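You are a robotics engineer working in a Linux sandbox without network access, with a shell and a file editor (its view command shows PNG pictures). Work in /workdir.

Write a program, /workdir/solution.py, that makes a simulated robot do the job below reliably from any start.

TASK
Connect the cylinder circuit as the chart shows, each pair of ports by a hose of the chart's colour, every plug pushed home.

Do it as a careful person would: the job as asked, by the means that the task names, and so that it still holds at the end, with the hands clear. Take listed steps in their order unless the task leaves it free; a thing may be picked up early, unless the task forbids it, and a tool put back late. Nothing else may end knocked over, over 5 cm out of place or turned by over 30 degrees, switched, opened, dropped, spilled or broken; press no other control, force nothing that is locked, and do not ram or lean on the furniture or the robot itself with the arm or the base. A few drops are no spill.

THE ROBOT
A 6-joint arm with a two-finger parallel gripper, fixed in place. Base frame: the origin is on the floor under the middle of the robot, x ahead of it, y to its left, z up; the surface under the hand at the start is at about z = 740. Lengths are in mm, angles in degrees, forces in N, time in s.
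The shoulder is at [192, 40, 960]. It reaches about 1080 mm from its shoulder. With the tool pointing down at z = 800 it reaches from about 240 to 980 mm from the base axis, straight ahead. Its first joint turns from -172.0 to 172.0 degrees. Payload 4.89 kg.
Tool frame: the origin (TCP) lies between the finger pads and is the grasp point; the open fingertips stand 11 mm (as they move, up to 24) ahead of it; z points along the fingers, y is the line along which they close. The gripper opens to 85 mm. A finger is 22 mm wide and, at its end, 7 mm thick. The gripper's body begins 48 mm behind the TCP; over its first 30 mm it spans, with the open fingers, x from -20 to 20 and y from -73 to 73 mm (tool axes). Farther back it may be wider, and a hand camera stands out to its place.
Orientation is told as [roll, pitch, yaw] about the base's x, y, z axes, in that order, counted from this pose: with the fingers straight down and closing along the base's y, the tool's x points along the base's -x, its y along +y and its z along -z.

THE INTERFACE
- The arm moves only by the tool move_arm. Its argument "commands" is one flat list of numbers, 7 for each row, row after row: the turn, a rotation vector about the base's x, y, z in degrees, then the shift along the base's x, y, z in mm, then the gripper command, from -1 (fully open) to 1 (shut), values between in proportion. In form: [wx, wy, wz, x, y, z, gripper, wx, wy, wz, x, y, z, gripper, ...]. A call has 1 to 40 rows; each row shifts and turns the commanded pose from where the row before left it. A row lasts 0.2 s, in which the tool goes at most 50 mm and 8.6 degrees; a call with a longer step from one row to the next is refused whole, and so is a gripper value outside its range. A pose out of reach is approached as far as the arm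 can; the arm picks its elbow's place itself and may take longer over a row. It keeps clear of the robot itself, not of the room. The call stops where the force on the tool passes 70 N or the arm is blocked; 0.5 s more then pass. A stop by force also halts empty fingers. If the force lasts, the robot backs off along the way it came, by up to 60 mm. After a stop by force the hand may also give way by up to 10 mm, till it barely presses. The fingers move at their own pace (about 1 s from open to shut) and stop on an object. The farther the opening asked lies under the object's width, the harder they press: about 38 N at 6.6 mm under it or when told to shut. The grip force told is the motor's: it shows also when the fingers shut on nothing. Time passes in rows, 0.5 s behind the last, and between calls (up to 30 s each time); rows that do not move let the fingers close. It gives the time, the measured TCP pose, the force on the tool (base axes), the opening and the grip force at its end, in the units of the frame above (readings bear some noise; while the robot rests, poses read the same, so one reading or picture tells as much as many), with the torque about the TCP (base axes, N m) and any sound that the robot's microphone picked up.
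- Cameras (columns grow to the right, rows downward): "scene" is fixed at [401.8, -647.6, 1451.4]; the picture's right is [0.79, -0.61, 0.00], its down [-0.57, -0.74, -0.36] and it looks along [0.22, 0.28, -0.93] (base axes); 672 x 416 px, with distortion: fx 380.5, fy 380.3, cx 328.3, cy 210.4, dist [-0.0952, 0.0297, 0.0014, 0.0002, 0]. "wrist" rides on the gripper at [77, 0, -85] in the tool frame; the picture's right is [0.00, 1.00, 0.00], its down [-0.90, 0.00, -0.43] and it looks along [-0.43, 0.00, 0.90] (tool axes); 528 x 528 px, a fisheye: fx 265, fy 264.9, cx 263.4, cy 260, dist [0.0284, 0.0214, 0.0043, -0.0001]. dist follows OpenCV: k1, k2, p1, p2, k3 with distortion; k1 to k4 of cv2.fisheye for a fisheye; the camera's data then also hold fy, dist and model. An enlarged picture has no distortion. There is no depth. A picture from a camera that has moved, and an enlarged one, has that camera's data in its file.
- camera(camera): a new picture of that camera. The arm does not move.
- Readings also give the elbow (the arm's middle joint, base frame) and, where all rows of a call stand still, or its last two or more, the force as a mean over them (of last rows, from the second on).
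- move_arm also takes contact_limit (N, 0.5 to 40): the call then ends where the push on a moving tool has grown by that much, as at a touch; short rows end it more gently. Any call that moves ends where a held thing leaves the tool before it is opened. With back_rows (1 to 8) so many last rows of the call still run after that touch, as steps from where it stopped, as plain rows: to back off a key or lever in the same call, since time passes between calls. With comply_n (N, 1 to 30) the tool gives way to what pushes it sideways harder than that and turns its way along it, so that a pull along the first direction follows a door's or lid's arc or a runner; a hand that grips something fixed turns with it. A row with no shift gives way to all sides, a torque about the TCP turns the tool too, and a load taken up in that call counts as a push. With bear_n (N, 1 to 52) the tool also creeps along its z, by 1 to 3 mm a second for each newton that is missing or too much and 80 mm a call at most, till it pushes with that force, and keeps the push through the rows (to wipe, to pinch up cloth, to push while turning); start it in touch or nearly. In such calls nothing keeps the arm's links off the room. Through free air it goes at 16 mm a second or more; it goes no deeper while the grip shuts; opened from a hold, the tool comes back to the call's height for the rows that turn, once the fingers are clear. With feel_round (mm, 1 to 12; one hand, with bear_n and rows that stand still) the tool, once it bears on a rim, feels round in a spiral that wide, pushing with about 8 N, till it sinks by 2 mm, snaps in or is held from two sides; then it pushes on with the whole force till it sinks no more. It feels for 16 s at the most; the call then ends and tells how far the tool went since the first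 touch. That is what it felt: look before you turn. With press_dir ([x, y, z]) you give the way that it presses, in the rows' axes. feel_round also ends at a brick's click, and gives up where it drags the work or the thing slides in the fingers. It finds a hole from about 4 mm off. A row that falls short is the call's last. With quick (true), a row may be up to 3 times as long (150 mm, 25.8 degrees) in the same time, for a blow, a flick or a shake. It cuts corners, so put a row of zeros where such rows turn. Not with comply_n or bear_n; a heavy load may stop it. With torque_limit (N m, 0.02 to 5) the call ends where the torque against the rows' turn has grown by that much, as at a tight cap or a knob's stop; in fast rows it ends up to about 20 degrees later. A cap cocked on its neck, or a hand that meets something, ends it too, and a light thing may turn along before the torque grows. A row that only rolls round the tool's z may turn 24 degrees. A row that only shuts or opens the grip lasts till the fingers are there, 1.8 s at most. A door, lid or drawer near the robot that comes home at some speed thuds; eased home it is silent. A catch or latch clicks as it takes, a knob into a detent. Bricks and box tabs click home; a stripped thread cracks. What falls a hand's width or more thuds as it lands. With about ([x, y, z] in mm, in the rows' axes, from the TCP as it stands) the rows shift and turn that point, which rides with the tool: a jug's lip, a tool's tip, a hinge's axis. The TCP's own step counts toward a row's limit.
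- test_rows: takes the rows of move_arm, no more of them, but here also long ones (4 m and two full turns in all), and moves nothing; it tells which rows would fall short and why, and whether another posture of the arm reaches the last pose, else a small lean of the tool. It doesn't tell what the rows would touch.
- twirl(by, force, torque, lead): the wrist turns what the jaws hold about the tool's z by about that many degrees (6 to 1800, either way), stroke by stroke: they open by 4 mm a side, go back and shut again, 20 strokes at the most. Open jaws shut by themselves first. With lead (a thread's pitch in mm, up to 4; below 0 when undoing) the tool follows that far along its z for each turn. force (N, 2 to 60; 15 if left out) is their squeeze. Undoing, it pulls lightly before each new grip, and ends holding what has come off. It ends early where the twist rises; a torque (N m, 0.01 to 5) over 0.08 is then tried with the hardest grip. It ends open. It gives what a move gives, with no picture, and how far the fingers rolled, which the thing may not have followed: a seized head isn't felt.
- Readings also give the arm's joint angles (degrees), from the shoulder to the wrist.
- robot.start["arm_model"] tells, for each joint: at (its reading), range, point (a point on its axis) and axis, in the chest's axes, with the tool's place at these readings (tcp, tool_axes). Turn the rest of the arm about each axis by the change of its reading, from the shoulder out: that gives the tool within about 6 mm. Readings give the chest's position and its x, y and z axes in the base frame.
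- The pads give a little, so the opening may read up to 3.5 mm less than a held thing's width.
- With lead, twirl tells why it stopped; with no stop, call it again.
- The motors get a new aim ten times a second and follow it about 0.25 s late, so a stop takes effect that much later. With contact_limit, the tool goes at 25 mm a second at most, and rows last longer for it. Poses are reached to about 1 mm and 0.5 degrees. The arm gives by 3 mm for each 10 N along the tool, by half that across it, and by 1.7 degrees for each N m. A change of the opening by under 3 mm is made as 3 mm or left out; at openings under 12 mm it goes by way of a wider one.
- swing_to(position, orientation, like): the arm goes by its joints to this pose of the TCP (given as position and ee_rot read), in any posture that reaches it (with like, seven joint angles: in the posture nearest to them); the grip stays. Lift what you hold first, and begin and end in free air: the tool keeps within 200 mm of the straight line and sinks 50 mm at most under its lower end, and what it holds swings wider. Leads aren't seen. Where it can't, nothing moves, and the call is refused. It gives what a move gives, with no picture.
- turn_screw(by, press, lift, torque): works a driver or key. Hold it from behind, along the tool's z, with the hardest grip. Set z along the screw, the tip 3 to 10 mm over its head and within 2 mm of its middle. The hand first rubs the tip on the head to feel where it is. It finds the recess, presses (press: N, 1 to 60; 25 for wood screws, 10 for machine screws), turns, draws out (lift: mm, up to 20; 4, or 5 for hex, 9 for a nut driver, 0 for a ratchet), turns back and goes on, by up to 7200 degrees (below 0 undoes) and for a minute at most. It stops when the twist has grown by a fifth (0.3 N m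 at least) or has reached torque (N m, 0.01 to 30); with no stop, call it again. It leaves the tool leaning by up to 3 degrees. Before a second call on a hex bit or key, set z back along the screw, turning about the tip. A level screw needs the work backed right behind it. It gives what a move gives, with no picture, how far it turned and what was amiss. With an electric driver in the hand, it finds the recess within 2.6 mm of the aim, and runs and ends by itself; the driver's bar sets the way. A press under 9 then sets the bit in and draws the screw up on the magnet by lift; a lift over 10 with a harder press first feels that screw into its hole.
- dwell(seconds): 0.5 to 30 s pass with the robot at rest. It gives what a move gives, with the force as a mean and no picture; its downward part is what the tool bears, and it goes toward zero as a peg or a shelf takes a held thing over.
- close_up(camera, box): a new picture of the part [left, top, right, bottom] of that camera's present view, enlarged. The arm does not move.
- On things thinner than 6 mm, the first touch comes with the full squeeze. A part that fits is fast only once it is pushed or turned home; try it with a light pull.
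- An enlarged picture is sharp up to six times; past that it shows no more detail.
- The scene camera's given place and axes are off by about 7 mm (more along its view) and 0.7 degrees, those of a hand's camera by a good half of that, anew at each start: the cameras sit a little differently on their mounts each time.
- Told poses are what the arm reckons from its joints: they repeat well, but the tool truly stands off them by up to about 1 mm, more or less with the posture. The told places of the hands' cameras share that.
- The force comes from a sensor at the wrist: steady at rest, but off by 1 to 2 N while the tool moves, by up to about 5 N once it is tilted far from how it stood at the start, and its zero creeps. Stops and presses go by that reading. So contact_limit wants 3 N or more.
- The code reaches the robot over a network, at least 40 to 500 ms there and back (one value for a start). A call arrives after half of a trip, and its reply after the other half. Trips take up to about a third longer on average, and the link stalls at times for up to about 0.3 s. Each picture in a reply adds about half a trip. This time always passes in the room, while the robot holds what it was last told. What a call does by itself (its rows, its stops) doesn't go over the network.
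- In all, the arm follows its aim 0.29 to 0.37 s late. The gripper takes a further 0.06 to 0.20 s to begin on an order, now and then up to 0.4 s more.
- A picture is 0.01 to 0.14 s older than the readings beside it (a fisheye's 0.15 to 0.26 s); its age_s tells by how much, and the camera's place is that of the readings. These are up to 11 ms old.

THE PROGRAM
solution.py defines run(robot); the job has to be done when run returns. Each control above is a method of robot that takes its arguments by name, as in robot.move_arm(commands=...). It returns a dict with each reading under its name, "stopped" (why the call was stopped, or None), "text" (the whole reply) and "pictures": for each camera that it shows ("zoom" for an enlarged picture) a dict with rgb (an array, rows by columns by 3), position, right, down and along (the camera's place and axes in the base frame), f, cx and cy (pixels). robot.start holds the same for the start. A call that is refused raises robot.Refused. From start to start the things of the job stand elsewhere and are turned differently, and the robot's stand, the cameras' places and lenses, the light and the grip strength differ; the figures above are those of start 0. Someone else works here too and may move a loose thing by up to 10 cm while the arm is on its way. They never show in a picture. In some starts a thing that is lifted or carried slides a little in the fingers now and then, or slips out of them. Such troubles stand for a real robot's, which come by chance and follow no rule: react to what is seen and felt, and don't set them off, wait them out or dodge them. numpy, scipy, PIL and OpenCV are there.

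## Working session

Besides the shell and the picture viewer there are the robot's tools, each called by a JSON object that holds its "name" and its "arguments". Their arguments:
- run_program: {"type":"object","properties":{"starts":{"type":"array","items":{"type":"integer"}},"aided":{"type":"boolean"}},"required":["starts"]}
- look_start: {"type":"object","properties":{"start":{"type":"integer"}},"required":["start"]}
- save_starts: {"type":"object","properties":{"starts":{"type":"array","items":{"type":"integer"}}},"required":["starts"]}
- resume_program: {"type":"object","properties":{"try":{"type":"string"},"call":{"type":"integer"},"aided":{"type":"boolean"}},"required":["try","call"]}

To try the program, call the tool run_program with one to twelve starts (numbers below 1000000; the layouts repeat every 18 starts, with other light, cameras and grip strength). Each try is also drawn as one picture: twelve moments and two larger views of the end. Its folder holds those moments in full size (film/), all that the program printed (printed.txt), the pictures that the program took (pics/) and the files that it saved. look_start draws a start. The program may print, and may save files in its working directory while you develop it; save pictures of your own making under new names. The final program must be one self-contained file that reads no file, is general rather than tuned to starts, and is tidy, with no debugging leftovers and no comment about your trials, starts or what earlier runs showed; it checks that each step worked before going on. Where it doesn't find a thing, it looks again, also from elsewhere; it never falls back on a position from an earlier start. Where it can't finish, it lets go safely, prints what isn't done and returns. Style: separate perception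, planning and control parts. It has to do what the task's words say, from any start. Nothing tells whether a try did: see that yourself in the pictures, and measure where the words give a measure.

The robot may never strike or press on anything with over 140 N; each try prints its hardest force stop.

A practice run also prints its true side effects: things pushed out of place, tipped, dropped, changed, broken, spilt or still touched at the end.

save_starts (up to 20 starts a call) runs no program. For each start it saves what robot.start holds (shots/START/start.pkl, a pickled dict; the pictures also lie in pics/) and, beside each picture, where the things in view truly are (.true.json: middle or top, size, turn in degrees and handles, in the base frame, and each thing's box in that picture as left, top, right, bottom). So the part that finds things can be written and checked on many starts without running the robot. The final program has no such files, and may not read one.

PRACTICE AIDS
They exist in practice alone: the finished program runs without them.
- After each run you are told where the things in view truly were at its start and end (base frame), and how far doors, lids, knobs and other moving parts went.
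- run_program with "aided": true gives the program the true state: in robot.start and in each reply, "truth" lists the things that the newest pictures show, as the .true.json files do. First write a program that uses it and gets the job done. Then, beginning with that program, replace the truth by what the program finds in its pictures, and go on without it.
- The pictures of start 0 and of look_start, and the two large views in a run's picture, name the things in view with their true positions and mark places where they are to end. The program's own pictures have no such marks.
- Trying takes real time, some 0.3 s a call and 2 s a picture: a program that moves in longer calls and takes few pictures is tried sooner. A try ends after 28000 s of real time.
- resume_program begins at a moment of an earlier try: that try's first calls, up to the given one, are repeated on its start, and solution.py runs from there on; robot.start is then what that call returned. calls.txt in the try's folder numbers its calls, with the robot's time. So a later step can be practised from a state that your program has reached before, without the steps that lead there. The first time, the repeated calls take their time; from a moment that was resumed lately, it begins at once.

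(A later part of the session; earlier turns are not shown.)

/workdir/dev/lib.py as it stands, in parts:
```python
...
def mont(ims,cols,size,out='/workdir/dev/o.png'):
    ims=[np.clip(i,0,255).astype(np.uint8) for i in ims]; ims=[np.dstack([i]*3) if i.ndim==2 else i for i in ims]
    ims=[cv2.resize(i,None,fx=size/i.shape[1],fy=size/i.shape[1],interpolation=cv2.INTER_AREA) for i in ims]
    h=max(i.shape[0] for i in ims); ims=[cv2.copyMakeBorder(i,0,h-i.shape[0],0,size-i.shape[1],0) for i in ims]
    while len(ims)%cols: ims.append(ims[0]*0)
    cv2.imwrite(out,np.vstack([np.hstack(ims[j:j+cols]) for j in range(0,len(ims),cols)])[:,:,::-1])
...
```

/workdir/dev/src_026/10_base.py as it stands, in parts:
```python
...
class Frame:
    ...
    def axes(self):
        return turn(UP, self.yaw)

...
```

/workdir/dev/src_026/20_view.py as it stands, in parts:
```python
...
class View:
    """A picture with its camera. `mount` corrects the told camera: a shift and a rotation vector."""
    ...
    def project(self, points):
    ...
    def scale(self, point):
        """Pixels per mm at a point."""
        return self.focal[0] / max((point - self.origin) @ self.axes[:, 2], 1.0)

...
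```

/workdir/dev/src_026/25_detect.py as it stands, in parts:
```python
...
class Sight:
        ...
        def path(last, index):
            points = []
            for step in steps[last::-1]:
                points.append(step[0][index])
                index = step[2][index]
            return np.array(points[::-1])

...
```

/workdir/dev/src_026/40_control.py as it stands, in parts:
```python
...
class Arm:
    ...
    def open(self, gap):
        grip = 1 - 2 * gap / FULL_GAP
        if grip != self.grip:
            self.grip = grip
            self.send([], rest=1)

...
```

```bash
cd /workdir; for r in runs/027_*; do echo "$r printed: $(cat $r/printed.txt | head -3)"; grep -ciE "thud" $r/calls.txt; done; ls runs/027_start106 runs/027_start106/film; ls runs/027_start106/pics | wc -l; ls runs/027_start106/pics | tail; head -5 runs/027_start106/calls.txt | cut -c1-300; cat dev/t_h.py; cat dev/lib.py
```

```text
runs/027_start100 printed: 
0
runs/027_start101 printed: 
0
runs/027_start102 printed: 
0
runs/027_start104 printed: 
0
runs/027_start105 printed: 
0
runs/027_start106 printed: 
0
runs/027_start90 printed: 
0
runs/027_start92 printed: 
0
runs/027_start94 printed: 
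0
runs/027_start95 printed: 
0
runs/027_start97 printed: 
0
runs/027_start98 printed: 
0
runs/027_start106:
calls.txt
film
film.png
pics
printed.txt
solution.py

runs/027_start106/film:
00_0s.png
01_52s.png
02_94s.png
03_164s.png
04_262s.png
05_424s.png
06_590s.png
07_812s.png
08_1009s.png
09_1262s.png
10_1486s.png
11_1775s.png
454
739_zoom.json
739_zoom.png
741_zoom.json
741_zoom.png
743_zoom.json
743_zoom.png
745_zoom.json
745_zoom.png
747_zoom.json
747_zoom.png
1 1.7 s move_arm
2 1.8 s camera
3 5.8 s move_arm
4 5.9 s camera
5 8.2 s move_arm
# t_h.py RUN PORT: crops round a seated plug in all overview pictures, with the height fit
exec(open('/workdir/dev/lib.py').read())
run,port=sys.argv[1:3]
R=[x for x in rec(run) if x['tag']=='view' and x['radius']==185 and port in x['terrain'][4]]
ims=[]
for i in range(0,len(R),3):
    vs=[rview(r) for r in R[i:i+3]]; T=rterrain(R[i]); p=T.seated_plug(port)
    print(R[i]['call'],fit_height(p,vs),[tuple(np.round(fit_height(p,[v]),2)) for v in vs],vs[0].scale(p.centre))
    for v in vs:
        x,y=v.project(p.centre); h=int(32*v.scale(p.centre))
        c=cv2.getRectSubPix(np.clip(v.rgb,0,255).astype(np.uint8),(2*h,2*h),(float(x),float(y)))
        ims.append(cv2.resize((255*(c/255)**.75).astype(np.uint8),(300,300),interpolation=cv2.INTER_CUBIC))
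mont(ims,3,300)
import glob,pickle,sys,time,os
for f in sorted(glob.glob('/workdir/src/*.py')): exec(compile(open(f).read(),f,'exec'))
def survey(s):
    d=pickle.load(open(f'/workdir/runs/007_start{s}/log.pkl','rb')); b=Board(*d['board']); return d['log'],b,d['mount']
def mont(ims,cols,size,out='/workdir/dev/o.png'):
    ims=[np.clip(i,0,255).astype(np.uint8) for i in ims]; ims=[np.dstack([i]*3) if i.ndim==2 else i for i in ims]
    ims=[cv2.resize(i,None,fx=size/i.shape[1],fy=size/i.shape[1],interpolation=cv2.INTER_AREA) for i in ims]
    h=max(i.shape[0] for i in ims); ims=[cv2.copyMakeBorder(i,0,h-i.shape[0],0,size-i.shape[1],0) for i in ims]
    while len(ims)%cols: ims.append(ims[0]*0)
    cv2.imwrite(out,np.vstack([np.hstack(ims[j:j+cols]) for j in range(0,len(ims),cols)])[:,:,::-1])
LINKS=[('P1','green 1','blue'),('P2','valve 1','blue'),('P3','red 1','blue'),('green 2','valve 14','yellow'),('red 2','valve 12','yellow'),('valve 4','A','black'),('valve 2','B','black')]
STARTS=[0,1,2,4,7,8,12,17]
def draw(view,plugs):
    im=np.clip(view.rgb,0,255).astype(np.uint8).copy()
    for p in plugs:
        if p.hose is not None and len(p.hose):
            for q in view.project(p.hose): cv2.circle(im,tuple(np.clip(q,-999,999).astype(int)),1,(255,0,255) if p.partner else (255,128,0),-1)
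        a,b=np.clip(view.project(p.at(np.array([-13.,25]))),-999,999).astype(int); cv2.arrowedLine(im,tuple(a),tuple(b),(0,255,0),1,tipLength=.2)
        cv2.putText(im,'%.2f'%p.score,tuple(b+[3,-5]),0,.4,(255,0,0))
    return im
np.set_printoptions(precision=2, suppress=True, linewidth=200)
def rec(run): return pickle.load(open(f'/workdir/runs/{run}/rec.pkl','rb'))
def rview(r):
    p=dict(r['view']['pic']); p['rgb']=cv2.imdecode(p['rgb'],cv2.IMREAD_UNCHANGED)
    return View(p,r['mount'],r['balance'],r['view']['target'],r['view']['hand'])
def rterrain(r):
    o,y,e,c,s=r['terrain']; T=Terrain(Board(o,y),e,None if c is None else Chart(*c)); T.seated=dict(s)
    if T.chart: T.chart.links=LINKS
    return T
def outline(im,v,c,a,col=(255,0,0)):
    e1=unit(np.cross(a,c-v.origin)); e2=np.cross(a,e1); t=np.radians(np.arange(0,360,15.))[:,None]
    for s,r in ((-13,7),(13,7),(25,3)):
        for q in v.project(c+s*a+r*(np.cos(t)*e1+np.sin(t)*e2)): cv2.circle(im,tuple(np.clip(q,-999,999).astype(int)),1,col,-1)
    for sg in (-1,1):
        for q in v.project(c+np.arange(-13,14,4.)[:,None]*a+sg*7*e1): cv2.circle(im,tuple(np.clip(q,-999,999).astype(int)),1,col,-1)
    return im
def u8(v): return np.clip(v.rgb,0,255).astype(np.uint8).copy()
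```

View /workdir/runs/027_start106/film.png

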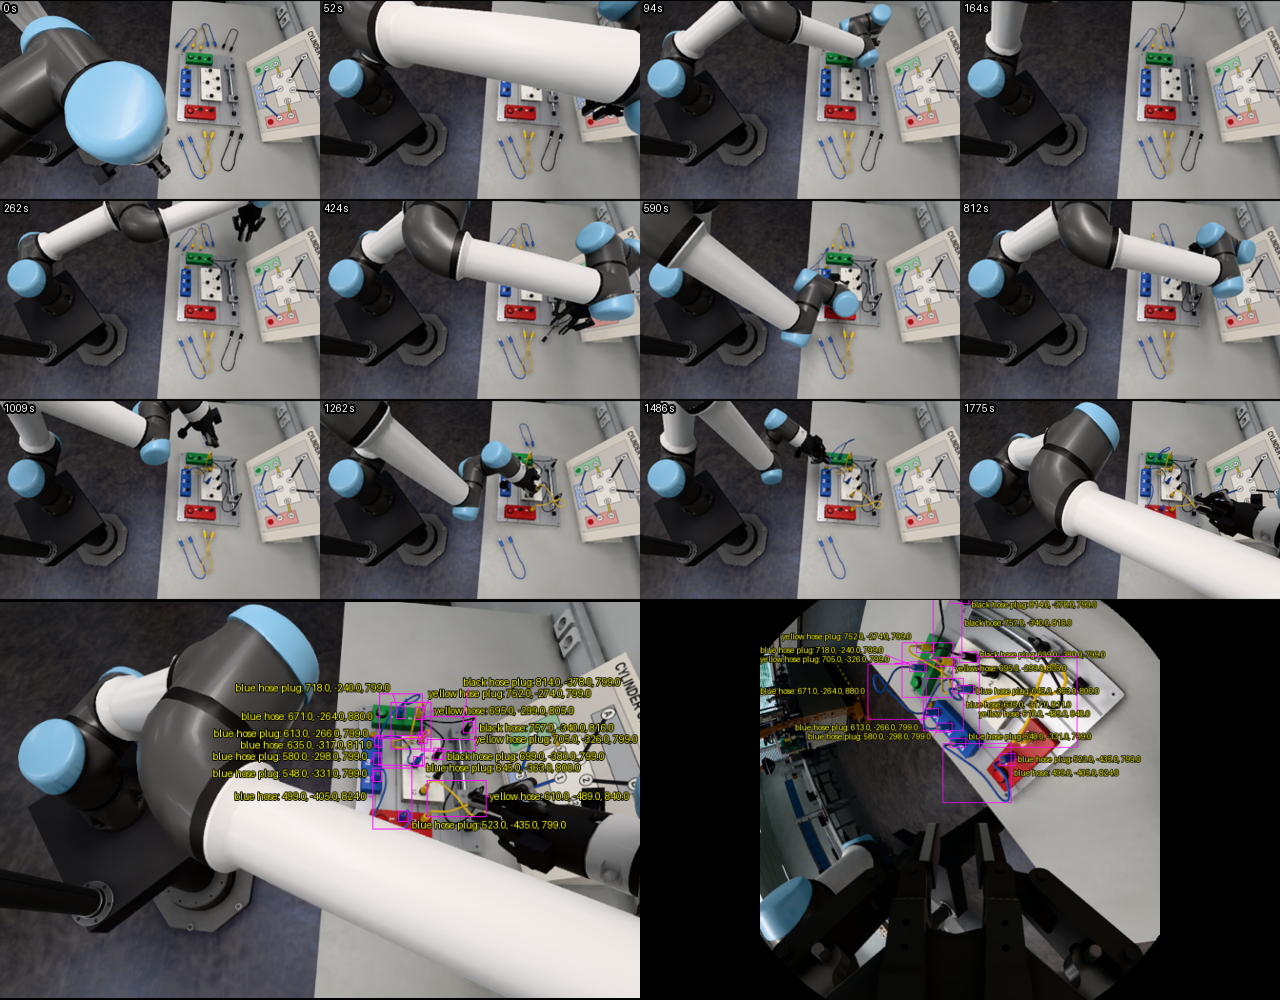

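```bash
cd /workdir; cat src/50_job.py; cat src/45_eyes.py
```

```text
# =============================================================================
# The job
# =============================================================================

PROBES = (((0, 0), (1.6, 0), (-1.6, 0)),
          ((0, 0), (0.8, 1.4), (-0.8, -1.4), (-0.8, 1.4), (0.8, -1.4), (3, 0), (-3, 0)))
PATIENCE = 13                     # steps on one link before the others get their turn
RESEATS = 5                       # how often a link's plugs may be drawn out for standing proud


class Job:
    def __init__(self, robot):
        self.arm = Arm(robot)
        self.planner = Planner(Kinematics(robot.start), None)
        self.hands = Hands(self.arm, self.planner)
        self.eyes = Eyes(self.hands)
        self.links = []               # (port, port, colour)
        self.lying = {}               # link -> its hose as last seen, as clutter
        self.heights = {}             # port -> how far its plug was seen to be from home
        self.steps = Counter()        # link -> the steps taken on it
        self.stuck = Counter()        # link -> those since one of its plugs last went in
        self.reseats = Counter()      # link -> those that were for a proud plug
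        self.reviewed = 0             # the sounds up to here are dealt with

    @property
    def terrain(self):
        return self.planner.terrain

    def run(self):
        try:
            self.arm.open(RELEASE_GAP)
            persist(self.eyes.find_board)
            self.links = working_order(persist(self.eyes.find_chart))
            self.planner.pairs = {a: b for link in self.links for a, b in (link[:2], link[1::-1])}
            self.take_stock([(-300, 40), (300, 40)])
            while self.pending():
                self.advance(min(self.pending(), key=lambda link: self.steps[link] // PATIENCE))
        except Setback as setback:
            print(f"Not done: {setback}.")
        for a, b, colour in self.missing():
            print(f"Not done: the {colour} hose from {a} to {b}.")

    def missing(self):
        return [link for link in self.links if len(self.done(link)) < 2 or self.proud(link)]

    def pending(self):
        """The missing links that are worth another step."""
        return [link for link in self.missing() if self.steps[link] < 3 * PATIENCE
                and (len(self.done(link)) < 2 or self.reseats[link] < RESEATS)]

    def done(self, link):
        return [port for port in link[:2] if port in self.terrain.seated]

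    def proud(self, link):
        return [port for port in self.done(link) if self.heights.get(port, 0) > PROUD]

    def daring(self, link):
        """How far to stray from the best plans, which grows as they fail."""
        return int(np.clip(self.steps[link] - len(self.done(link)) - 2, 0, 5))

    def others(self, link, plugs=()):
        """The clutter of all hoses but a link's own, with that of some plugs just seen."""
        return merged([clutter_of(plugs), *(rows for other, rows in self.lying.items() if other != link)])

    def around(self, link, plugs, plug):
        """The clutter round a plug that is to be taken: what was just seen, and the other links' loops."""
        loops = (rows for other, rows in self.lying.items() if other != link and self.done(other))
        return merged([clutter_of(plugs, plug), *loops])

    def advance(self, link):
        """Take the next step on a link."""
        self.steps[link] += 1
        self.stuck[link] += 1
        try:
            if not self.done(link):
                self.first_end(link)
            elif len(self.done(link)) == 2:
                self.reseat(link, self.proud(link)[0])
            elif self.stuck[link] % 4:
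                self.second_end(link)
            else:
                self.lay_anew(link)
        except Setback:
            if self.hands.hold is not None:
                self.hands.lower()
        self.hands.let_go(self.others(link))
        if len(self.done(link)) == 2 or self.arm.heard("pop", self.reviewed):
            self.review()

    def review(self):
        """Look the board over: which plugs have come out again or are not home, and how the hoses stand."""
        recheck = self.arm.heard("pop", self.reviewed) or not self.missing()
        self.reviewed = len(self.arm.sounds)
        open_ports, views = self.eyes.overview()
        if len(views) < 2:
            return
        for port in list(self.terrain.seated):
            unsure = port not in self.heights or recheck and not self.eyes.looks_home(port, views)
            if unsure and port not in open_ports:
                self.heights[port] = self.eyes.seat_height(port)
            if port in open_ports or self.heights[port] is None:
                self.terrain.seat(port, None)
        plugs = {plug.port: plug for plug in Sight(views, self.terrain).survey()}
        for link in self.links:
            if self.done(link):
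                self.lying[link] = hose_of(*(plugs[port] for port in self.done(link)))

    def take_stock(self, places):
        """Share the hoses that lie about out among the links that are not begun."""
        board, found = self.terrain.board, []
        for u, v in places:
            found += [plug for plug in self.eyes.survey(board.world((u, v, -45)), 240) if is_free(plug)]
        hoses = []
        for plug in sorted(found, key=lambda plug: -plug.sureness):
            rows = hose_of(plug)
            if all(plug.colour != other.colour or off_clutter(plug.centre, known) > 10 for other, known in hoses):
                hoses.append((plug, rows))
        self.lying.update(share_out(board, [link for link in self.links if not self.done(link)], hoses))

    def find_hose(self, link):
        """All plugs seen round a link's hose, and that hose's own."""
        colour = link[2]
        if link not in self.lying:
            self.take_stock([(u, v) for u in (-300, 300) for v in (-60, 160)] + [(0, 0)])
        if link not in self.lying:
            raise Setback(f"no {colour} hose is found")
        target = middle(self.lying.pop(link))
        plugs = self.eyes.survey(target, 170, 40 * self.daring(link))
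        doubt = any(other[2] == colour and len(self.done(other)) == 1 for other in self.links)
        ends = [p for p in plugs if p.colour == colour and is_free(p) and (p.partner or not doubt)]
        if not ends:
            raise Setback(f"the {colour} hose is not where it was")
        plug = min(ends, key=lambda p: np.linalg.norm(middle(hose_of(p)) - target) + 30 * (p.partner is None))
        self.lying[link] = hose_of(plug)
        return plugs, list(filter(None, (plug, plug.partner)))

    def find_loose_end(self, link):
        """All plugs seen round a half-connected hose, and its loose one."""
        port, again = self.done(link)[0], (self.stuck[link] - 1) % 4
        target = self.terrain.board.port(port)
        if link in self.lying:
            known = self.lying[link][:, :3]
            spread = (known - target) * (1, 1, 0)
            target = target + spread[np.linalg.norm(spread, axis=1).argmax()] * 0.6 - 20 * UP
        plugs = self.eyes.survey(target, 170 + 35 * again, 40 * again)
        seated = next((p for p in plugs if p.port == port), None)
        if seated is not None and seated.partner is not None and not seated.partner.port:
            self.lying[link] = hose_of(seated)
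            return plugs, seated.partner
        if seated is not None and len(seated.hose) > 20:
            strays = [p for p in plugs if p.colour == link[2] and not (p.port or p.partner)
                      and np.linalg.norm(p.centre - seated.centre) < TETHER]
            self.lying[link] = hose_of(seated, *strays)
        raise Setback(f"the other end of the {link[2]} hose is not found")

    def first_end(self, link):
        """Take a free hose by one plug and lay it from a port, or else move that plug somewhere handier."""
        planner, daring = self.planner, self.daring(link)
        plugs, ends = self.find_hose(link)
        others = self.others(link, [p for p in plugs if p not in ends])

        def effort(end):
            grasps = planner.grasps(end, PUSH_HOLDS, self.around(link, plugs, end), daring)
            reach = np.linalg.norm(end.centre - planner.kinematics.base)
            risk = 2 * ramp(self.terrain.from_edge(end.centre), 90, 30) + 12 * ramp(uncrossed(end, others), 160, 50)
            return risk + (grasps[0].cost if grasps else reach / 80)

        plug = (min if self.stuck[link] % 3 else max)(ends, key=effort)
        views = self.eyes.inspect(plug)
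        clutter, tether = self.around(link, plugs, plug), other_end(plug)
        free = uncrossed(plug, others) > 55 or self.stuck[link] > 1
        direct = free and planner.first_grasp(plug, link[:2], clutter, others, daring)
        self.pick(plug, direct or planner.relocation(plug, tether, clutter, others, daring), views)
        if not (direct and self.lay(link, others)):
            self.put_down(link, tether, others)

    def second_end(self, link):
        """Take a half-connected hose's loose plug to its port, or else move it somewhere handier."""
        planner, daring = self.planner, self.daring(link)
        plugs, plug = self.find_loose_end(link)
        port = self.planner.pairs[self.done(link)[0]]
        views = self.eyes.inspect(plug)
        others = self.others(link, [p for p in plugs if p not in (plug, plug.partner)])
        clutter, tether = self.around(link, plugs, plug), other_end(plug)
        direct = planner.second_grasp(plug, port, tether, clutter, others, daring)
        self.pick(plug, direct or planner.relocation(plug, tether, clutter, others, daring), views)
        if not (direct and self.plug_in(link, port, tether, others)):
            self.put_down(link, tether, others)

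    def lay_anew(self, link):
        """Draw a half-connected hose's seated plug out again and lay the hose out afresh."""
        port, others, daring = self.done(link)[0], self.others(link), self.daring(link)
        self.draw_out(link, port,
                      lambda plug, clutter: self.planner.first_grasp(plug, link[:2], clutter, others, daring))
        if not self.lay(link, others):
            self.put_down(link, self.terrain.board.port(port), others)

    def reseat(self, link, port):
        """Draw out a plug that something keeps from going home; put it in from the side, or lay it down first."""
        self.reseats[link] += 1
        others, daring = self.others(link), self.daring(link)
        tether = self.terrain.seated_plug(self.planner.pairs[port]).at(-CONE_END)
        self.draw_out(link, port,
                      lambda plug, clutter: self.planner.second_grasp(plug, port, tether, clutter, others, daring))
        if not (self.reseats[link] % 2 and self.plug_in(link, port, tether, others, wary=True)):
            self.put_down(link, tether, others)

    def draw_out(self, link, port, plan):
        """Take a port's plug with the grasp that `plan` finds for it among the clutter."""
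        plug, own = self.terrain.seated_plug(port), self.lying.get(link, merged([]))
        plug.centre += self.heights.get(port, 0) * UP
        clutter = merged([own[np.linalg.norm(own[:, :3] - plug.centre, axis=1) > 45], self.others(link)])
        self.terrain.seat(port, None)
        try:
            self.pick(plug, plan(plug, clutter), None)
        except Setback:
            if self.hands.hold is None:
                self.terrain.seat(port, plug.colour)
            raise
        self.reviewed = len(self.arm.sounds)

    def pick(self, plug, grasp, views):
        """Go to a plug, see once more where it is, take it and see how it is held."""
        if grasp is None:
            raise Setback("the plug cannot be gripped")
        self.arm.open(grasp.gap)
        self.hands.travel(grasp.above, grasp.rot)
        if views is not None and not grasp.hold.by_hose:
            expected = plug.centre
            self.eyes.refit(plug, views + [self.eyes.snap(plug.centre, 35)])
            grasp.pos = grasp.pos + plug.centre - expected
        self.hands.take(grasp)
        if grasp.hold.pushable:
            self.eyes.check_hold()

    def lay(self, link, clutter):
        """Lay the held hose out from one of its ports and plug it in there; gives False if there is no way."""
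        hold = self.hands.hold
        plan = hold.pushable and self.planner.laying(self.arm.pose, hold, link[:2], clutter, self.daring(link))
        if not plan:
            return False
        port, spot, path = plan
        self.lying.pop(link, None)
        self.hands.move(*path)
        self.planner.aims.setdefault(port, []).append(spot)
        self.lying[link] = hose_between(self.terrain.board.port(port), spot)
        if not self.plug_in(link, port, spot, clutter, there=True):
            self.put_down(link, spot, clutter)
        return True

    def plug_in(self, link, port, tether, clutter, there=False, wary=False):
        """Bring the held plug to a port, unless it is there, and push it home; gives whether it snapped in."""
        arm, hands, eyes = self.arm, self.hands, self.eyes
        for offsets in PROBES:
            if not there:
                options = self.planner.insertions(hands.hold, port, tether, clutter, arm.pose, wary)
                if not (hands.hold.pushable and options):
                    break
                hands.carry(options, tether, clutter)
            eyes.check_hold()
            if hands.hold.pushable and hands.push_home(eyes.find_mouth(port), offsets):
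                self.terrain.seat(port, link[2])
                self.heights.pop(port, None)
                self.stuck[link] = 0
                return True
            there, wary = False, True
        return False

    def put_down(self, link, tether, clutter):
        self.hands.put_down(tether, clutter)
        self.lying[link] = hose_between(tether, self.arm.pos)


def persist(step, times=3):
    """The result of a step that may take more than one go."""
    for _ in range(times - 1):
        try:
            return step()
        except Setback:
            continue
    return step()


def is_free(plug):
    return not plug.port and not (plug.partner and plug.partner.port)


def other_end(plug):
    return plug.partner.at(-CONE_END) if plug.partner else plug.at(-80)


def hose_of(*plugs):
    """The clutter of one hose, from one or both of its plugs."""
    ends = np.array([[*plug.at(-CONE_END), HOSE_RADIUS] for plug in plugs])
    return merged([ends, clutter_of([*plugs, *(p.partner for p in plugs if p.partner and not p.partner.port)])])


def hose_between(start, end):
    return np.c_[np.linspace(start, end, 40), np.full(40, HOSE_RADIUS)]


def middle(clutter):
    return (clutter[:, :3].min(0) + clutter[:, :3].max(0)) / 2


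def working_order(links):
    """The links that reach the middle of the board before the others, each lot from the back to the front."""
    def rank(link):
        ports = np.array([PORTS[port] for port in link[:2]])
        return np.abs(ports[:, 0]).min() > 40, -ports[:, 1].sum()

    return sorted(links, key=rank)


def share_out(board, links, hoses):
    """For each link a hose of its colour, so that all in all they lie near their ports."""
    cost = np.array([[np.sum((middle(rows) - (board.port(a) + board.port(b)) / 2) ** 2)
                      + 1e5 * (plug.partner is None) + 1e7 * (plug.colour != colour)
                      for plug, rows in hoses] for a, b, colour in links]).reshape(len(links), len(hoses))
    return {links[i]: hoses[j][1] for i, j in zip(*linear_sum_assignment(cost)) if cost[i, j] < 1e7}


def run(robot):
    Job(robot).run()


class Eyes:
    """Takes the hand camera to where it is needed and finds things with it."""

    def __init__(self, hands):
        self.hands, self.arm, self.planner = hands, hands.arm, hands.planner
        first = self.arm.robot.start["pictures"]["wrist"]
        self.lens = View(moved(first, -self.arm.pos @ self.arm.rot, self.arm.rot.T))    # in the tool frame
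        self.mount, self.balance = np.zeros(6), None

    @property
    def terrain(self):
        return self.planner.terrain

    def snap(self, target, radius=None):
        """A picture from where the hand is: all the camera sees, or a close-up round a target."""
        arm, box = self.arm, None
        if radius is not None:
            seen = (target - arm.pos) @ arm.rot
            half = int(max(self.lens.focal[0] * radius / np.linalg.norm(seen - self.lens.origin), 44))
            half = min(half, 150)
            x, y = np.clip(self.lens.project(seen), half, (self.lens.width - half, self.lens.height - half))
            box = [int(x) - half, int(y) - half, int(x) + half, int(y) + half]
        picture = dict(arm.picture("wrist", box), **{key: self.lens.picture[key] for key in CAMERA_KEYS})
        return View(moved(picture, *arm.pose), self.mount, self.balance, target, (*arm.pose, arm.gap))

    def views(self, target, radius, wishes, distance, facing=None):
        """Pictures of a place from about the wished directions."""
        views = []
        for pose in self.planner.viewpoints(target, wishes, distance, self.arm.pose, facing):
            try:
                self.hands.travel(*pose)
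            except Setback:
                continue
            views.append(self.snap(target, radius))
        return views

    def slants(self, tilt, bearings):
        """Rays tilted from straight down, by their headings in the board's frame."""
        return [level(self.terrain.board.yaw + b) * np.tan(np.radians(tilt)) - UP for b in bearings]

    def find_board(self):
        """Locate the board, and calibrate the camera's mount on its ports."""
        board = self.rough_board()
        self.planner.terrain = Terrain(board, (-200, 0))
        for view in self.views(board.world((0, -20, 0)), None, [-UP], 380):
            board = align_ports(view, spot_board(view) or board)
            self.planner.terrain = Terrain(board, find_front_edge(view, board))
        middle = board.world((0, 10, 0))
        views = self.views(middle, 150, [-UP] + self.slants(38, [180]), 290, board.yaw + 180)
        views += self.views(middle, 150, self.slants(38, [90]), 290, board.yaw + 90)
        views += self.views(middle, 150, self.slants(38, [0]) + [-UP], 290, board.yaw)
        seen = [sight_ports(view, align_ports(view, board)) for view in views]
        if sum(len(ports) > 3 for ports in seen) < 3:
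            raise Setback("the board's ports are not found")
        for _ in range(2):
            board, self.mount, miss = calibrate(views, seen, board, self.mount)
            seen = [sight_ports(view, board, 2.0) for view in views]
        if miss > 0.6:
            raise Setback("the board's ports do not fit")
        self.terrain.board, self.terrain.maps = board, {}
        self.lens.remount(self.mount)
        self.balance = grey_balance(views[0], board)

    def rough_board(self):
        arm, kinematics = self.arm, self.planner.kinematics
        for camera in ("scene", "wrist"):
            board = spot_board(View(arm.picture(camera)))
            if board is not None:
                return board
        for bearing in (-40, 0, -80, 40, 80):
            pos = kinematics.base * (1, 1, 0) + 560 * level(bearing) + (TABLE_GUESS + 400) * UP
            rot = tool_rotation([0, 0, bearing])
            arm.swing(pos, rot, kinematics.solve(pos, rot)[0])
            board = spot_board(View(arm.picture("wrist"))) or spot_board(View(arm.picture("scene")))
            if board is not None:
                return board
        raise Setback("the board is not found")

    def find_chart(self):
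        """Locate the chart and read it, till two pictures agree on its hoses."""
        board, charts = self.terrain.board, []
        for u, bearing in ((0, 90), (0, 70), (0, 110), (-120, 90), (120, 90), (0, 90)):
            for view in self.views(board.world((u, 270, 60)), 205, self.slants(44, [bearing]), 420):
                charts += filter(None, [read_chart(view, board.table)])
            if charts:
                self.terrain.chart, self.terrain.maps = max(charts[::-1], key=lambda chart: len(chart.links)), {}
                if sum(chart.links == self.terrain.chart.links for chart in charts) > 1:
                    break
        if not charts:
            raise Setback("the chart is not found")
        return self.terrain.chart.links

    def survey(self, target, radius, turned=0):
        views = self.views(target, radius, self.slants(24, np.array([90, 210, 330]) + turned), 200 + radius)
        return Sight(views, self.terrain).survey() if len(views) > 1 else []

    def inspect(self, plug):
        """Fit a plug anew in close-ups from above and from both sides; gives those views."""
        across = np.cross(UP, unit(plug.axis * (1, 1, 0) + (1e-3, 0, 0)))
        views = self.views(plug.centre, 50, [across - UP, -across - UP], 300)
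        self.refit(plug, views)
        return views

    def refit(self, plug, views):
        fitted = Sight(views, self.terrain).fit_body(plug.colour, plug.centre, plug.axis) if views else None
        if fitted is None or fitted.score < HALF_FIT:
            raise Setback("the plug is not where it was")
        plug.centre, plug.axis, plug.score = fitted.centre, fitted.axis, fitted.score
        sharpen(plug, views)

    def check_hold(self):
        """Measure how the plug really sits in the fingers."""
        hold = self.hands.hold
        tip, lean, score = fit_held(self.snap(self.arm.point(hold.centre + 2 * hold.axis), 30), hold.centre, hold.lean)
        if score > 0.3:
            hold.lean = lean
            hold.centre = tip - TIP_END * hold.axis

    def find_mouth(self, port):
        """Where a port is, seen from just over it if nothing hides it."""
        mouth = self.terrain.board.port(port)
        ring = find_ring(self.snap(mouth, 22), mouth, 2.5)
        return mouth if ring is None else ring

    def overview(self):
        """The ports whose mouths can be seen, and the views that show them."""
        board = self.terrain.board
        views = self.views(board.world((0, 10, 0)), 185, self.slants(22, (90, 210, 330)), 390)
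        return {port for view in views for port in sight_ports(view, board, 2.0)}, views

    def looks_home(self, port, views):
        """Whether views from afar leave no doubt that a port's plug is still home."""
        height, score = fit_height(self.terrain.seated_plug(port), views)
        return height <= PROUD and score >= 0.35

    def seat_height(self, port):
        """How far a port's plug is from home, seen closely from three sides; None if it is out."""
        plug = self.terrain.seated_plug(port)
        views = self.views(plug.centre, 40, self.slants(44, (30, 150, 270)), 300)
        if any(port in sight_ports(view, self.terrain.board, 2.0) for view in views):
            return None
        return fit_height(plug, views)[0] if views else 0.0
```

```bash
cd /workdir; cat runs/027_start106/pics/747_zoom.json; echo; cat > dev/near.py <<'E'
# near.py RUN x y z [minscale]: crops round a point in the pictures of a try without a log
exec(open('/workdir/dev/lib.py').read())
import json
from PIL import Image
run=sys.argv[1]; P=np.array(list(map(float,sys.argv[2:5]))); ms=float(sys.argv[5]) if len(sys.argv)>5 else 2.5
first=int(sys.argv[6]) if len(sys.argv)>6 else 0
ims=[]
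for f in sorted(glob.glob(f'/workdir/runs/{run}/pics/*_zoom.json')):
    n=int(os.path.basename(f)[:3])
    if n<first: continue
    j=json.load(open(f)); j={k:(np.array(v) if isinstance(v,list) else v) for k,v in j.items()}; j['rgb']=np.array(Image.open(f[:-4]+'png').convert('RGB'))
    v=View(j); x,y=v.project(P)
    if (P-v.origin)@v.axes[:,2]>0 and v.scale(P)>ms and 60<x<v.width-60 and 60<y<v.height-60:
        h=int(36*v.scale(P)); c=cv2.getRectSubPix(np.clip(v.rgb,0,255).astype(np.uint8),(2*h,2*h),(float(x),float(y)))
        c=cv2.resize((255*(c/255)**.75).astype(np.uint8),(400,400),interpolation=cv2.INTER_CUBIC); cv2.putText(c,str(n),(5,22),0,.8,(255,0,0),2); ims.append(c)
print(len(ims)); mont(ims[-12:],4,400)
E
python3 dev/near.py 027_start106 645 -363 797 2.5; grep -n "def fit_height" -A28 src/*.py
```

```text
{"position": [595.5, -598.2, 1080.9], "right": [-0.1132, -0.7317, -0.6722], "down": [-0.9138, -0.189, 0.3597], "along": [-0.3902, 0.6549, -0.6472], "f": 1450.6, "cx": 284.2, "cy": 681.3, "age_s": 0.163}
12
src/27_hand.py:45:def fit_height(plug, views):
src/27_hand.py-46-    """How far over its place at home a port's plug stands, and a score."""
src/27_hand.py-47-    heights = np.arange(-2, 12, 0.25)
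src/27_hand.py-48-    centres, axes = plug.centre + np.outer(heights, UP), np.tile(-UP, (len(heights), 1))
src/27_hand.py-49-    scores = np.mean([edge_score(view, centres, axes, 0.5, SEATED_EDGES) for view in views], 0)
src/27_hand.py-50-    return heights[scores.argmax()], scores.max()
src/27_hand.py-51-
src/27_hand.py-52-
src/27_hand.py-53-def fit_held(view, centre, lean):
src/27_hand.py-54-    """The tip (tool frame) and lean of a held plug from its edges, near an expected hold; and a score."""
src/27_hand.py-55-    pos, rot, _ = view.hand
src/27_hand.py-56-    axis = np.array([np.sin(np.radians(lean)), 0, np.cos(np.radians(lean))])
src/27_hand.py-57-    moves = np.array([axis, np.cross((0, 1, 0), axis), (0, 1, 0)])
src/27_hand.py-58-
src/27_hand.py-59-    def placed(trials):
src/27_hand.py-60-        tilt, skew = np.radians(lean + trials[:, 3]), np.radians(trials[:, 4])
src/27_hand.py-61-        return centre + trials[:, :3] @ moves, unit(np.stack([np.sin(tilt), skew, np.cos(tilt)], 1))
src/27_hand.py-62-
src/27_hand.py-63-    def score(trials, blur):
src/27_hand.py-64-        centres, axes = placed(trials)
src/27_hand.py-65-        return edge_score(view, centres @ rot.T + pos, axes @ rot.T, blur)
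src/27_hand.py-66-
src/27_hand.py-67-    def best_of(trials, blur, count):
src/27_hand.py-68-        prior = 0.004 * np.log1p((trials / (3.0, 1.5, 0.6, 3.0, 2.0)) ** 2).sum(1)
src/27_hand.py-69-        return trials[np.argsort(prior - score(trials, blur))[:count]]
src/27_hand.py-70-
src/27_hand.py-71-    rng = np.random.default_rng(0)
src/27_hand.py-72-    trials = lattice(np.arange(-10, 10.1, 0.3), np.arange(-6, 6.1, 1.5), [0], np.arange(-25, 26, 5), [0])
src/27_hand.py-73-    trials = best_of(trials, 0.3, 100)[:, None] + lattice([0], [0], np.arange(-1, 1.1, 0.25), [0], np.arange(-5, 6))
```

View /workdir/dev/o.png

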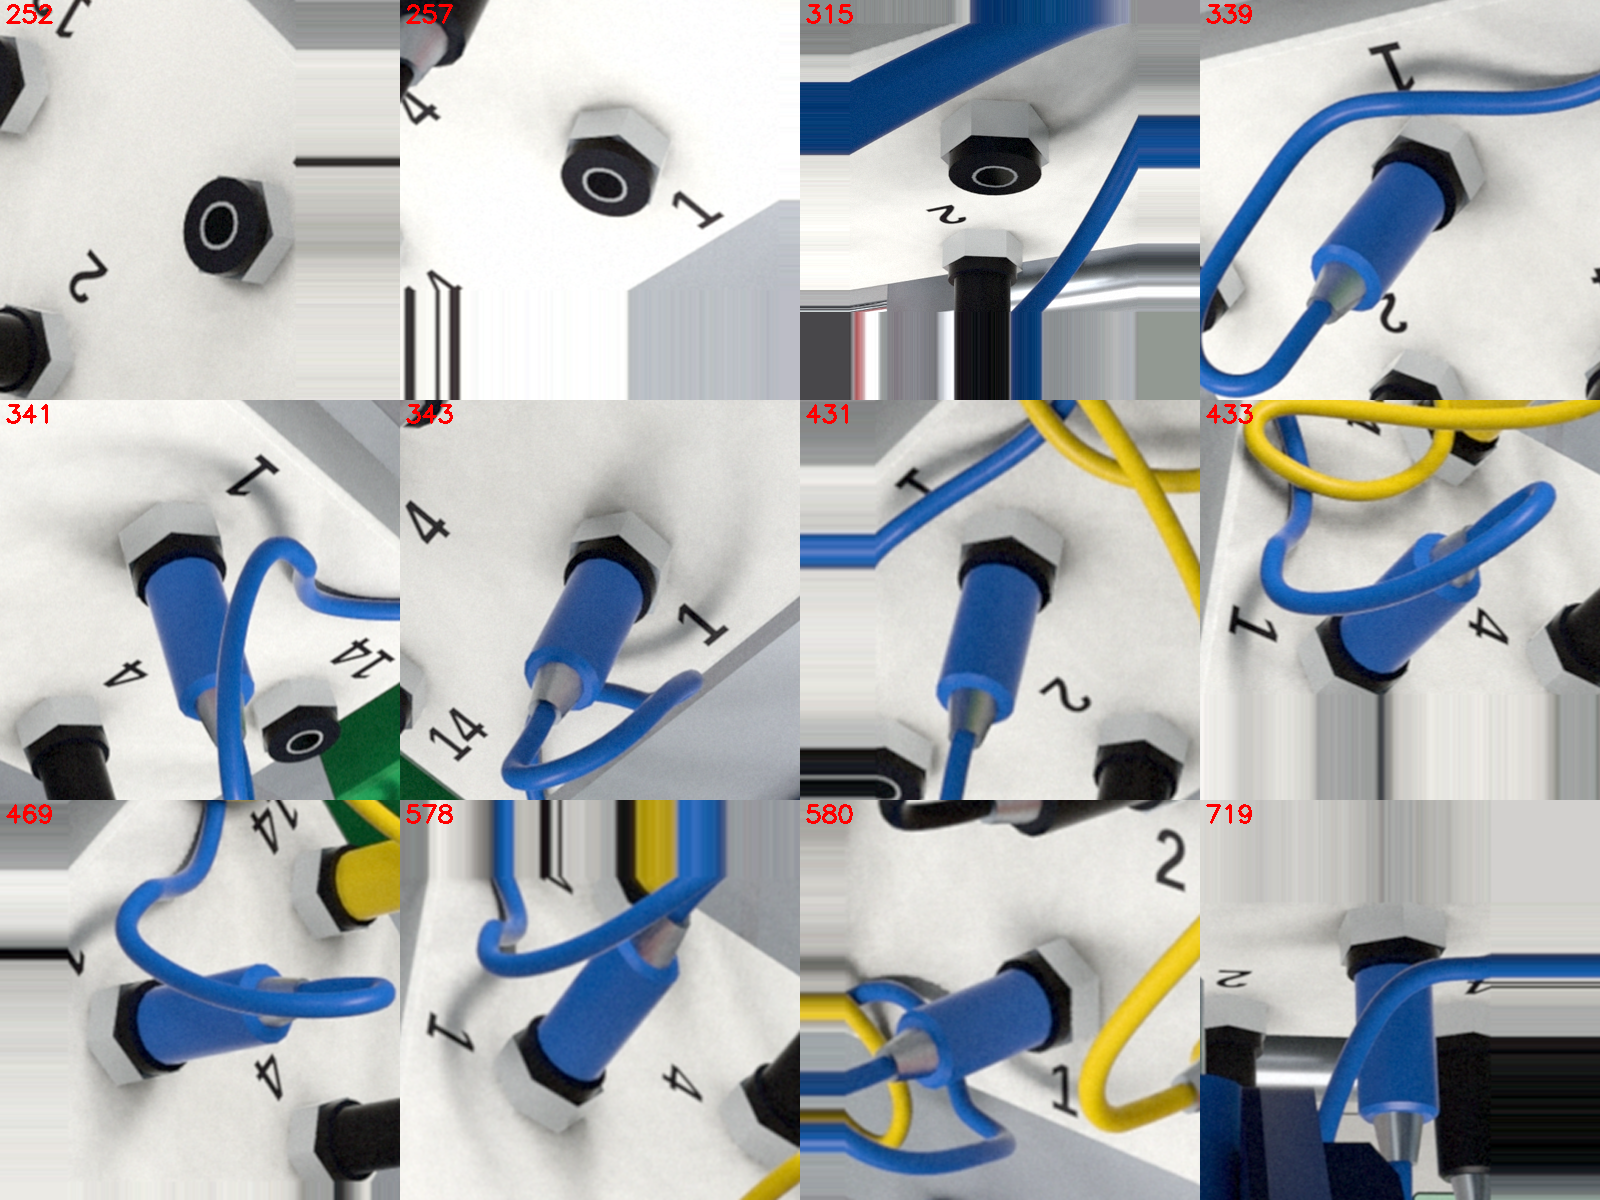

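```bash
cd /workdir; grep -n "def push_home" -A62 src/40_control.py; sed -n 1,44p src/27_hand.py; cat dev/t_snap.py; sed -n 285,330p runs/027_start106/calls.txt | cut -c1-200 | tr '\n' ';'
```

```text
160:    def push_home(self, mouth, offsets):
161-        """Try the held plug's tip at offsets from a port's mouth; where it sinks in, push until it snaps."""
162-        arm, tip = self.arm, self.hold.tip
163-        side = unit(arm.rot @ self.hold.side * (1, 1, 0))
164-        rot = self.hold.pose(mouth, -UP, side)[1]
165-        plane = np.array([side, rot[:, 1]])
166-        usual = np.median(self.misses[-5:], axis=0) if self.misses else 0
167-        self.brush(mouth - rot @ tip + 2.5 * UP, rot)
168-        for offset in offsets:
169-            aim = mouth + np.add(offset, usual) @ plane - rot @ tip
170-            arm.straight(aim + 7 * UP, rot, 9, rest=2, contact_limit=8)
171-            self.check_held()
172-            free = arm.force
173-            arm.straight(aim - 7 * UP, rot, 1.5, rest=2, contact_limit=12)
174-            entered = mouth[2] - arm.point(tip)[2] > 2.8
175-            miss = plane @ (arm.point(tip) - mouth + SIDE_GIVE * (arm.force - free))
176-            if entered and self.press(mouth, side, free):
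177-                self.misses.append(miss)
178-                return True
179-            arm.shift((max(mouth[2] - arm.point(tip)[2], 0) + GIVE * max(arm.force[2] - free[2], 0) + 5) * UP, 5)
180-            if entered:
181-                break
182-        return False
183-
184-    def brush(self, pos, rot):
185-        """If the hand waits to one side of a pose, come down there and sweep through it, pushing hoses away."""
186-        aside = (self.arm.pos - pos) * (1, 1, 0)
187-        if np.linalg.norm(aside) > 10 and self.arm.straight(pos + aside, rot, 5, contact_limit=6):
188-            self.arm.straight(pos - OVERRUN * aside, rot, 3, contact_limit=5)
189-
190-    def press(self, mouth, side, free):
191-        """Push a plug that has entered its port, giving way sideways so that it does not bind."""
192-        arm, since = self.arm, len(self.arm.sounds)
193-
194-        def to_go():
195-            return HOME_DEPTH - (mouth[2] - arm.point(self.hold.tip)[2])
196-
197-        def ease():
198-            return SIDE_GIVE * (arm.force - free) * (1, 1, 0)
199-
200-        arm.shift(ease() - 0.7 * side - (to_go() + 2) * UP, 1.5, contact_limit=18)
201-        for _ in range(8):
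202-            if arm.heard("snap", since) or arm.force[2] - free[2] > 30 or to_go() < -2.5:
203-                break
204-            arm.shift(ease() - 1.6 * UP, rest=2)
205-        if arm.heard("snap", since):
206-            arm.shift(ease() + GIVE * max(arm.force[2] - free[2] - 3, 0) * UP)
207-        return arm.heard("snap", since)
208-
209-    def put_down(self, tether, clutter):
210-        """Lay the held plug on the table, where it is easy to take."""
211-        pos, rot = self.carry(self.planner.resting_places(self.hold, self.arm.pose, tether, clutter), tether, clutter)
212-        self.arm.straight(pos - (APPROACH - 10) * UP, rot, 5, contact_limit=6)
213-        self.arm.straight(pos - APPROACH * UP, rot, 2, contact_limit=4)
214-
215-    def lower(self):
216-        """Bring the held plug down as far as there is room, wherever it is."""
217-        arm, terrain = self.arm, self.planner.terrain
218-        arm.shift(max(60 - terrain.from_edge(arm.pos), 0) * terrain.board.axes[:, 1], contact_limit=10)
219-        drops = np.arange(4, 600, 4.0)
220-        pos, rot = arm.pos - np.outer(drops, UP), np.tile(arm.rot, (len(drops), 1, 1))
221-        tip = pos + arm.rot @ self.hold.tip
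222-        free = (self.planner.room(pos, rot, RELEASE_GAP) > 1) & (tip[:, 2] > terrain.height(tip, 3) + 6)


def plug_edges():
    """A plug's edges as seen from its side (along, towards the camera, across), and their normals."""
    rims = [(26, 2.0, 50, 6), (25, 3.0, 50, 4), (13, 7.0, 60, 10), (-12, 7.0, 45, 2), (-13, 4.5, 60, 10),
            (-21, 2.5, 50, 8)]
    points = []
    for along, radius, spread, count in rims:
        angles = np.radians(np.linspace(-spread, spread, count))
        points += [(along, radius * np.cos(a), radius * np.sin(a), 1, 0, 0) for a in angles]
    for (first, last), radii, count in (((14.5, 24.5), (3, 3), 6), ((-11, 12), (7, 7), 6), ((-14, -20), (4.3, 3.2), 3)):
        for along, radius in np.linspace((first, radii[0]), (last, radii[1]), count):
            points += [(along, radius ** 2 / 125, side * radius, 0, 0, 1) for side in (-1, 1)]
    return np.array(points).reshape(-1, 2, 3)


PLUG_EDGES = plug_edges()
SEATED_EDGES = PLUG_EDGES[PLUG_EDGES[:, 0, 0] <= BODY_HALF]


def edge_score(view, centres, axes, blur, edges=PLUG_EDGES):
    """From 0 to 1, how sharp a view is across the edges of plugs at trial places."""
    if ("smooth", blur) not in view.cache:
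        view.cache["smooth", blur] = cv2.GaussianBlur(np.sqrt(view.rgb + 6), (0, 0), blur * view.scale(view.target))
    across = unit(np.cross(axes, view.origin - centres))
    frames = np.stack([axes, np.cross(across, axes), across], 1)
    inner, outer = (view.sample(view.cache["smooth", blur], centres[:, None] + (edges[:, 0] + shift) @ frames, np.nan)
                    for shift in (-blur * edges[:, 1], blur * edges[:, 1]))
    step = np.nan_to_num(np.linalg.norm(inner - outer, axis=2))
    return np.mean(step / (step + 1.4), 1)


def sharpen(plug, views):
    """Move a roughly fitted plug on to its edges, which shadows do not blur as they do its outline."""
    rng, shape = np.random.default_rng(0), (600, 3)
    centres, axes = plug.centre, plug.axis
    for spread, blur in ((1.4, 0.7), (1.0, 0.5), (0.7, 0.5), (0.5, 0.35), (0.35, 0.35), (0.25, 0.25), (0.18, 0.25)):
        centres = np.resize(centres, shape) + rng.normal(size=shape) * spread
        axes = unit(np.resize(axes, shape) + rng.normal(size=shape) * spread * 0.057)
        elite = np.argsort(-sum(edge_score(view, centres, axes, blur) for view in views))[:20]
        centres, axes = centres[elite], axes[elite]
    plug.centre, plug.axis = centres[:10].mean(0), unit(axes[:10].mean(0))


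import glob,re,sys,numpy as np
rows=[]
for f in sorted(glob.glob('/workdir/runs/0[12]*/log.txt')):
    if int(f.split('/')[-2][:3])<13: continue
    L=open(f).read().split('\n'); port=None
    for i,l in enumerate(L):
        m=re.search(r'push (.*) h -?\d+ from',l)
        if m: port=m.group(1); tr=[]
        m=re.match(r' *(\d+) +\d+ +\[(.*?)\] \[(.*?)\]',l)
        if m and port is not None: tr.append((int(m.group(1)),np.array(m.group(2).split(),float),np.array(m.group(3).split(),float)))
        if m and i>1 and 'HEARD snap' in L[i-2]:
            free=[t for t in tr if t[1][2]>5][-1][2] if any(t[1][2]>5 for t in tr) else np.zeros(3)
            a,b=tr[-2],tr[-1]; rows.append((f.split('/')[-2],port,a[0],a[1][2],a[2][2]-free[2],b[1][2],b[2][2]-free[2],max(t[2][2] for t in tr)-free[2]))
print(len(rows)); d=np.array([r[3:] for r in rows]); print(np.percentile(d,[0,1,5,25,50,75,95,99,100],axis=0).round(1))
for r in sorted(rows,key=lambda r:-r[5])[:22]: print(r[:3],np.round(r[3:],1))
print()
for r in sorted(rows,key=lambda r:-r[4])[:12]: print(r[:3],np.round(r[3:],1))
285 692.9 s move_arm;286 693.0 s close_up;287 697.8 s move_arm;288 700.0 s move_arm;289 700.1 s close_up;290 706.4 s move_arm;291 706.6 s close_up;292 712.4 s move_arm;293 712.5 s close_up;294 718.3 s move_arm;295 718.4 s close_up;296 722.8 s move_arm;297 722.9 s close_up;298 729.6 s move_arm;299 729.8 s close_up;300 732.6 s move_arm;301 732.7 s close_up;302 738.3 s move_arm;303 738.4 s close_up;304 746.7 s move_arm;305 746.8 s close_up;306 751.5 s move_arm;307 751.7 s close_up;308 755.2 s move_arm;309 759.5 s move_arm;310 762.0 s move_arm;311 762.1 s close_up;312 764.6 s move_arm;313 766.7 s move_arm;314 768.0 s move_arm;315 770.5 s move_arm;316 770.6 s close_up;317 773.2 s move_arm;318 781.9 s move_arm;319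 786.4 s move_arm;320 793.0 s move_arm;321 793.1 s close_up;322 793.6 s close_up;323 795.8 s move_arm;324 798.5 s move_arm;325 800.0 s move_arm;326 803.0 s move_arm;327 805.3 s move_arm;328 806.6 s move_arm;329 807.5 s move_arm;330 809.2 s move_arm;
```

```bash
cd /workdir; dev/lg 026_start77 328 353 200; echo; dev/lg 026_start79 425 453 200
```

```text
328 push valve 14 h -85 from [0 -2] 
341 review: unseen [] LOST []
347 HEIGHT green 2 3 0.00 s0.56 close 
353 HEIGHT valve 14 3 1.50 s0.49 close 
353 loops 4-A n112 top63| 2-B n18 top54|P2- 1 n64 top123| 2-14 n64 top65
353 RESEAT valve 14

427 push valve 12 h 24 from [3 1] 
432 STEEP OUT [-5 -15 41]
440 review: unseen [] LOST []
447 HEIGHT red 2 3 0.00 s0.68 close 
453 HEIGHT valve 12 3 1.50 s0.69 close 
453 loops 4-A n60 top142| 2-B n60 top153|P2- 1 n62 top121| 2-14 n60 top90| 2-12 n60 top58
453 RESEAT valve 12
```

```bash
cd /workdir; awk '$1>=327 && $1<=337' runs/026_start77/log.txt | cut -c1-170; echo; awk '$1>=368 && $1<=378' runs/026_start77/log.txt | cut -c1-170;  echo; awk '$1>=426 && $1<=434' runs/026_start79/log.txt | cut -c1-170; python3 dev/t_snap.py | head -14; cat dev/pics.py
```

```text
 327  835   hold lean 39.9 dtip [-0.1  0.3 -0. ] s0.52
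 328  835   push valve 14 h -85 from [ 0. -2.] ring-model [-1.3 -0.4] 
 329  839       [0.7 0.7 6.8] [ 1.7 -1.8  0.7] 13.9 
 330  842       [ 0.3  0.3 -3.9] [ 1.7 -2.5  8.3] 13.9 
 331  844    HEARD snap
 331  844       [ -0.1   0.3 -12.5] [ 1.3 -2.2 -7.1] 13.9 stop
 332  845       [ -0.1   0.2 -12.3] [ 2.5 -2.  -9.8] 13.9 

 368  936       [-0.6 -0.2 -4.2] [ 0.1 -3.   7.2] 13.9 
 369  938       [-1.  -0.1 -9.3] [ 4.4 -0.7 17.7] 13.9 
 370  940    HEARD snap
 370  940       [ -1.7  -0.3 -13.2] [ 1.5 -0.5 13.4] 13.9 
 371  941       [ -1.6  -0.3 -13.2] [-0.6 -2.6  7.5] 13.9 

 426 1231   hold lean 43.6 dtip [ 0.1  2.2 -0.2] s0.51
 427 1231   push valve 12 h 24 from [3. 1.] ring-model [-0.9  0.3] 
 428 1235       [ 1.1 -0.   6.7] [ 1.6 -2.1 -0.9] 14.0 
 429 1238       [ 2.1 -0.1 -4.4] [ 5.  -0.8  7.4] 14.0 
 430 1241    HEARD snap
 430 1241       [  1.7   0.1 -13. ] [ 3.6 -1.  -8.8] 14.0 stop
 431 1242       [  1.6  -0.  -11.7] [ 3.5 -3.8 -9.2] 14.0 
 432 1244   STEEP OUT [ -5.5 -15.5  41.9]
690
[[-19.2  -7.9 -19.3 -10.5   7.6]
 [-14.7   8.4 -14.8   3.1   8.6]
 [-13.8   9.4 -13.8   4.3   9.5]
 [-13.5  10.9 -13.5   5.5  11.1]
 [-13.3  12.  -13.4   6.6  16.5]
 [-13.2  13.  -13.2   7.4  17.9]
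 [-12.8  14.9 -12.8   8.7  19.3]
 [-12.3  17.2 -12.4   9.3  23.3]
 [-11.5  20.  -11.7  11.5  27.1]]
('026_start79', 'valve 12', 430) [-13.   -7.9 -11.7  -8.3   8.3]
('021_start70', 'valve 14', 354) [-12.1  19.9 -12.1  11.5  19.9]
('021_start68', 'P2', 239) [-12.3  16.7 -12.2   2.8  16.7]
('026_start77', 'valve 14', 331) [-12.5  -7.8 -12.3 -10.5   7.6]
# pics.py run size cols call call ... : recorded views (gamma lifted), surveys drawn in
exec(open('/workdir/dev/lib.py').read())
Rr=rec(sys.argv[1]); size,cols=int(sys.argv[2]),int(sys.argv[3]); ims=[]
for a in sys.argv[4:]:
    lo,hi=(int(x) for x in (a.split('-')*2)[:2]) if '-' in a else (int(a),int(a))
    for i,r in enumerate(Rr):
        if r['tag']=='view' and lo<=r['call']<=hi:
            v=rview(r); im=(255*(np.clip(v.rgb,0,255)/255)**.75).astype(np.uint8)
            nx=[x for x in Rr[i+1:i+4] if x['tag']=='survey']
            if nx and r['radius']>100 and not os.environ.get('RAW'):
                for col,c,ax,sc,port,hose,par in nx[0]['plugs']:
                    for q in v.project(hose[::2]) if len(hose) else []: cv2.circle(im,tuple(np.clip(q,-999,999).astype(int)),1,(255,0,255) if par is not None else (255,128,0),-1)
                    if not port:
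                        a_,b_=np.clip(v.project(c+np.outer([-13,26],ax)),-999,999).astype(int); cv2.arrowedLine(im,tuple(a_),tuple(b_),(0,255,0),1,tipLength=.2)
            cv2.putText(im,str(r['call']),(5,22),0,.8,(255,0,0),2); ims.append(im)
mont(ims,cols,size)
```

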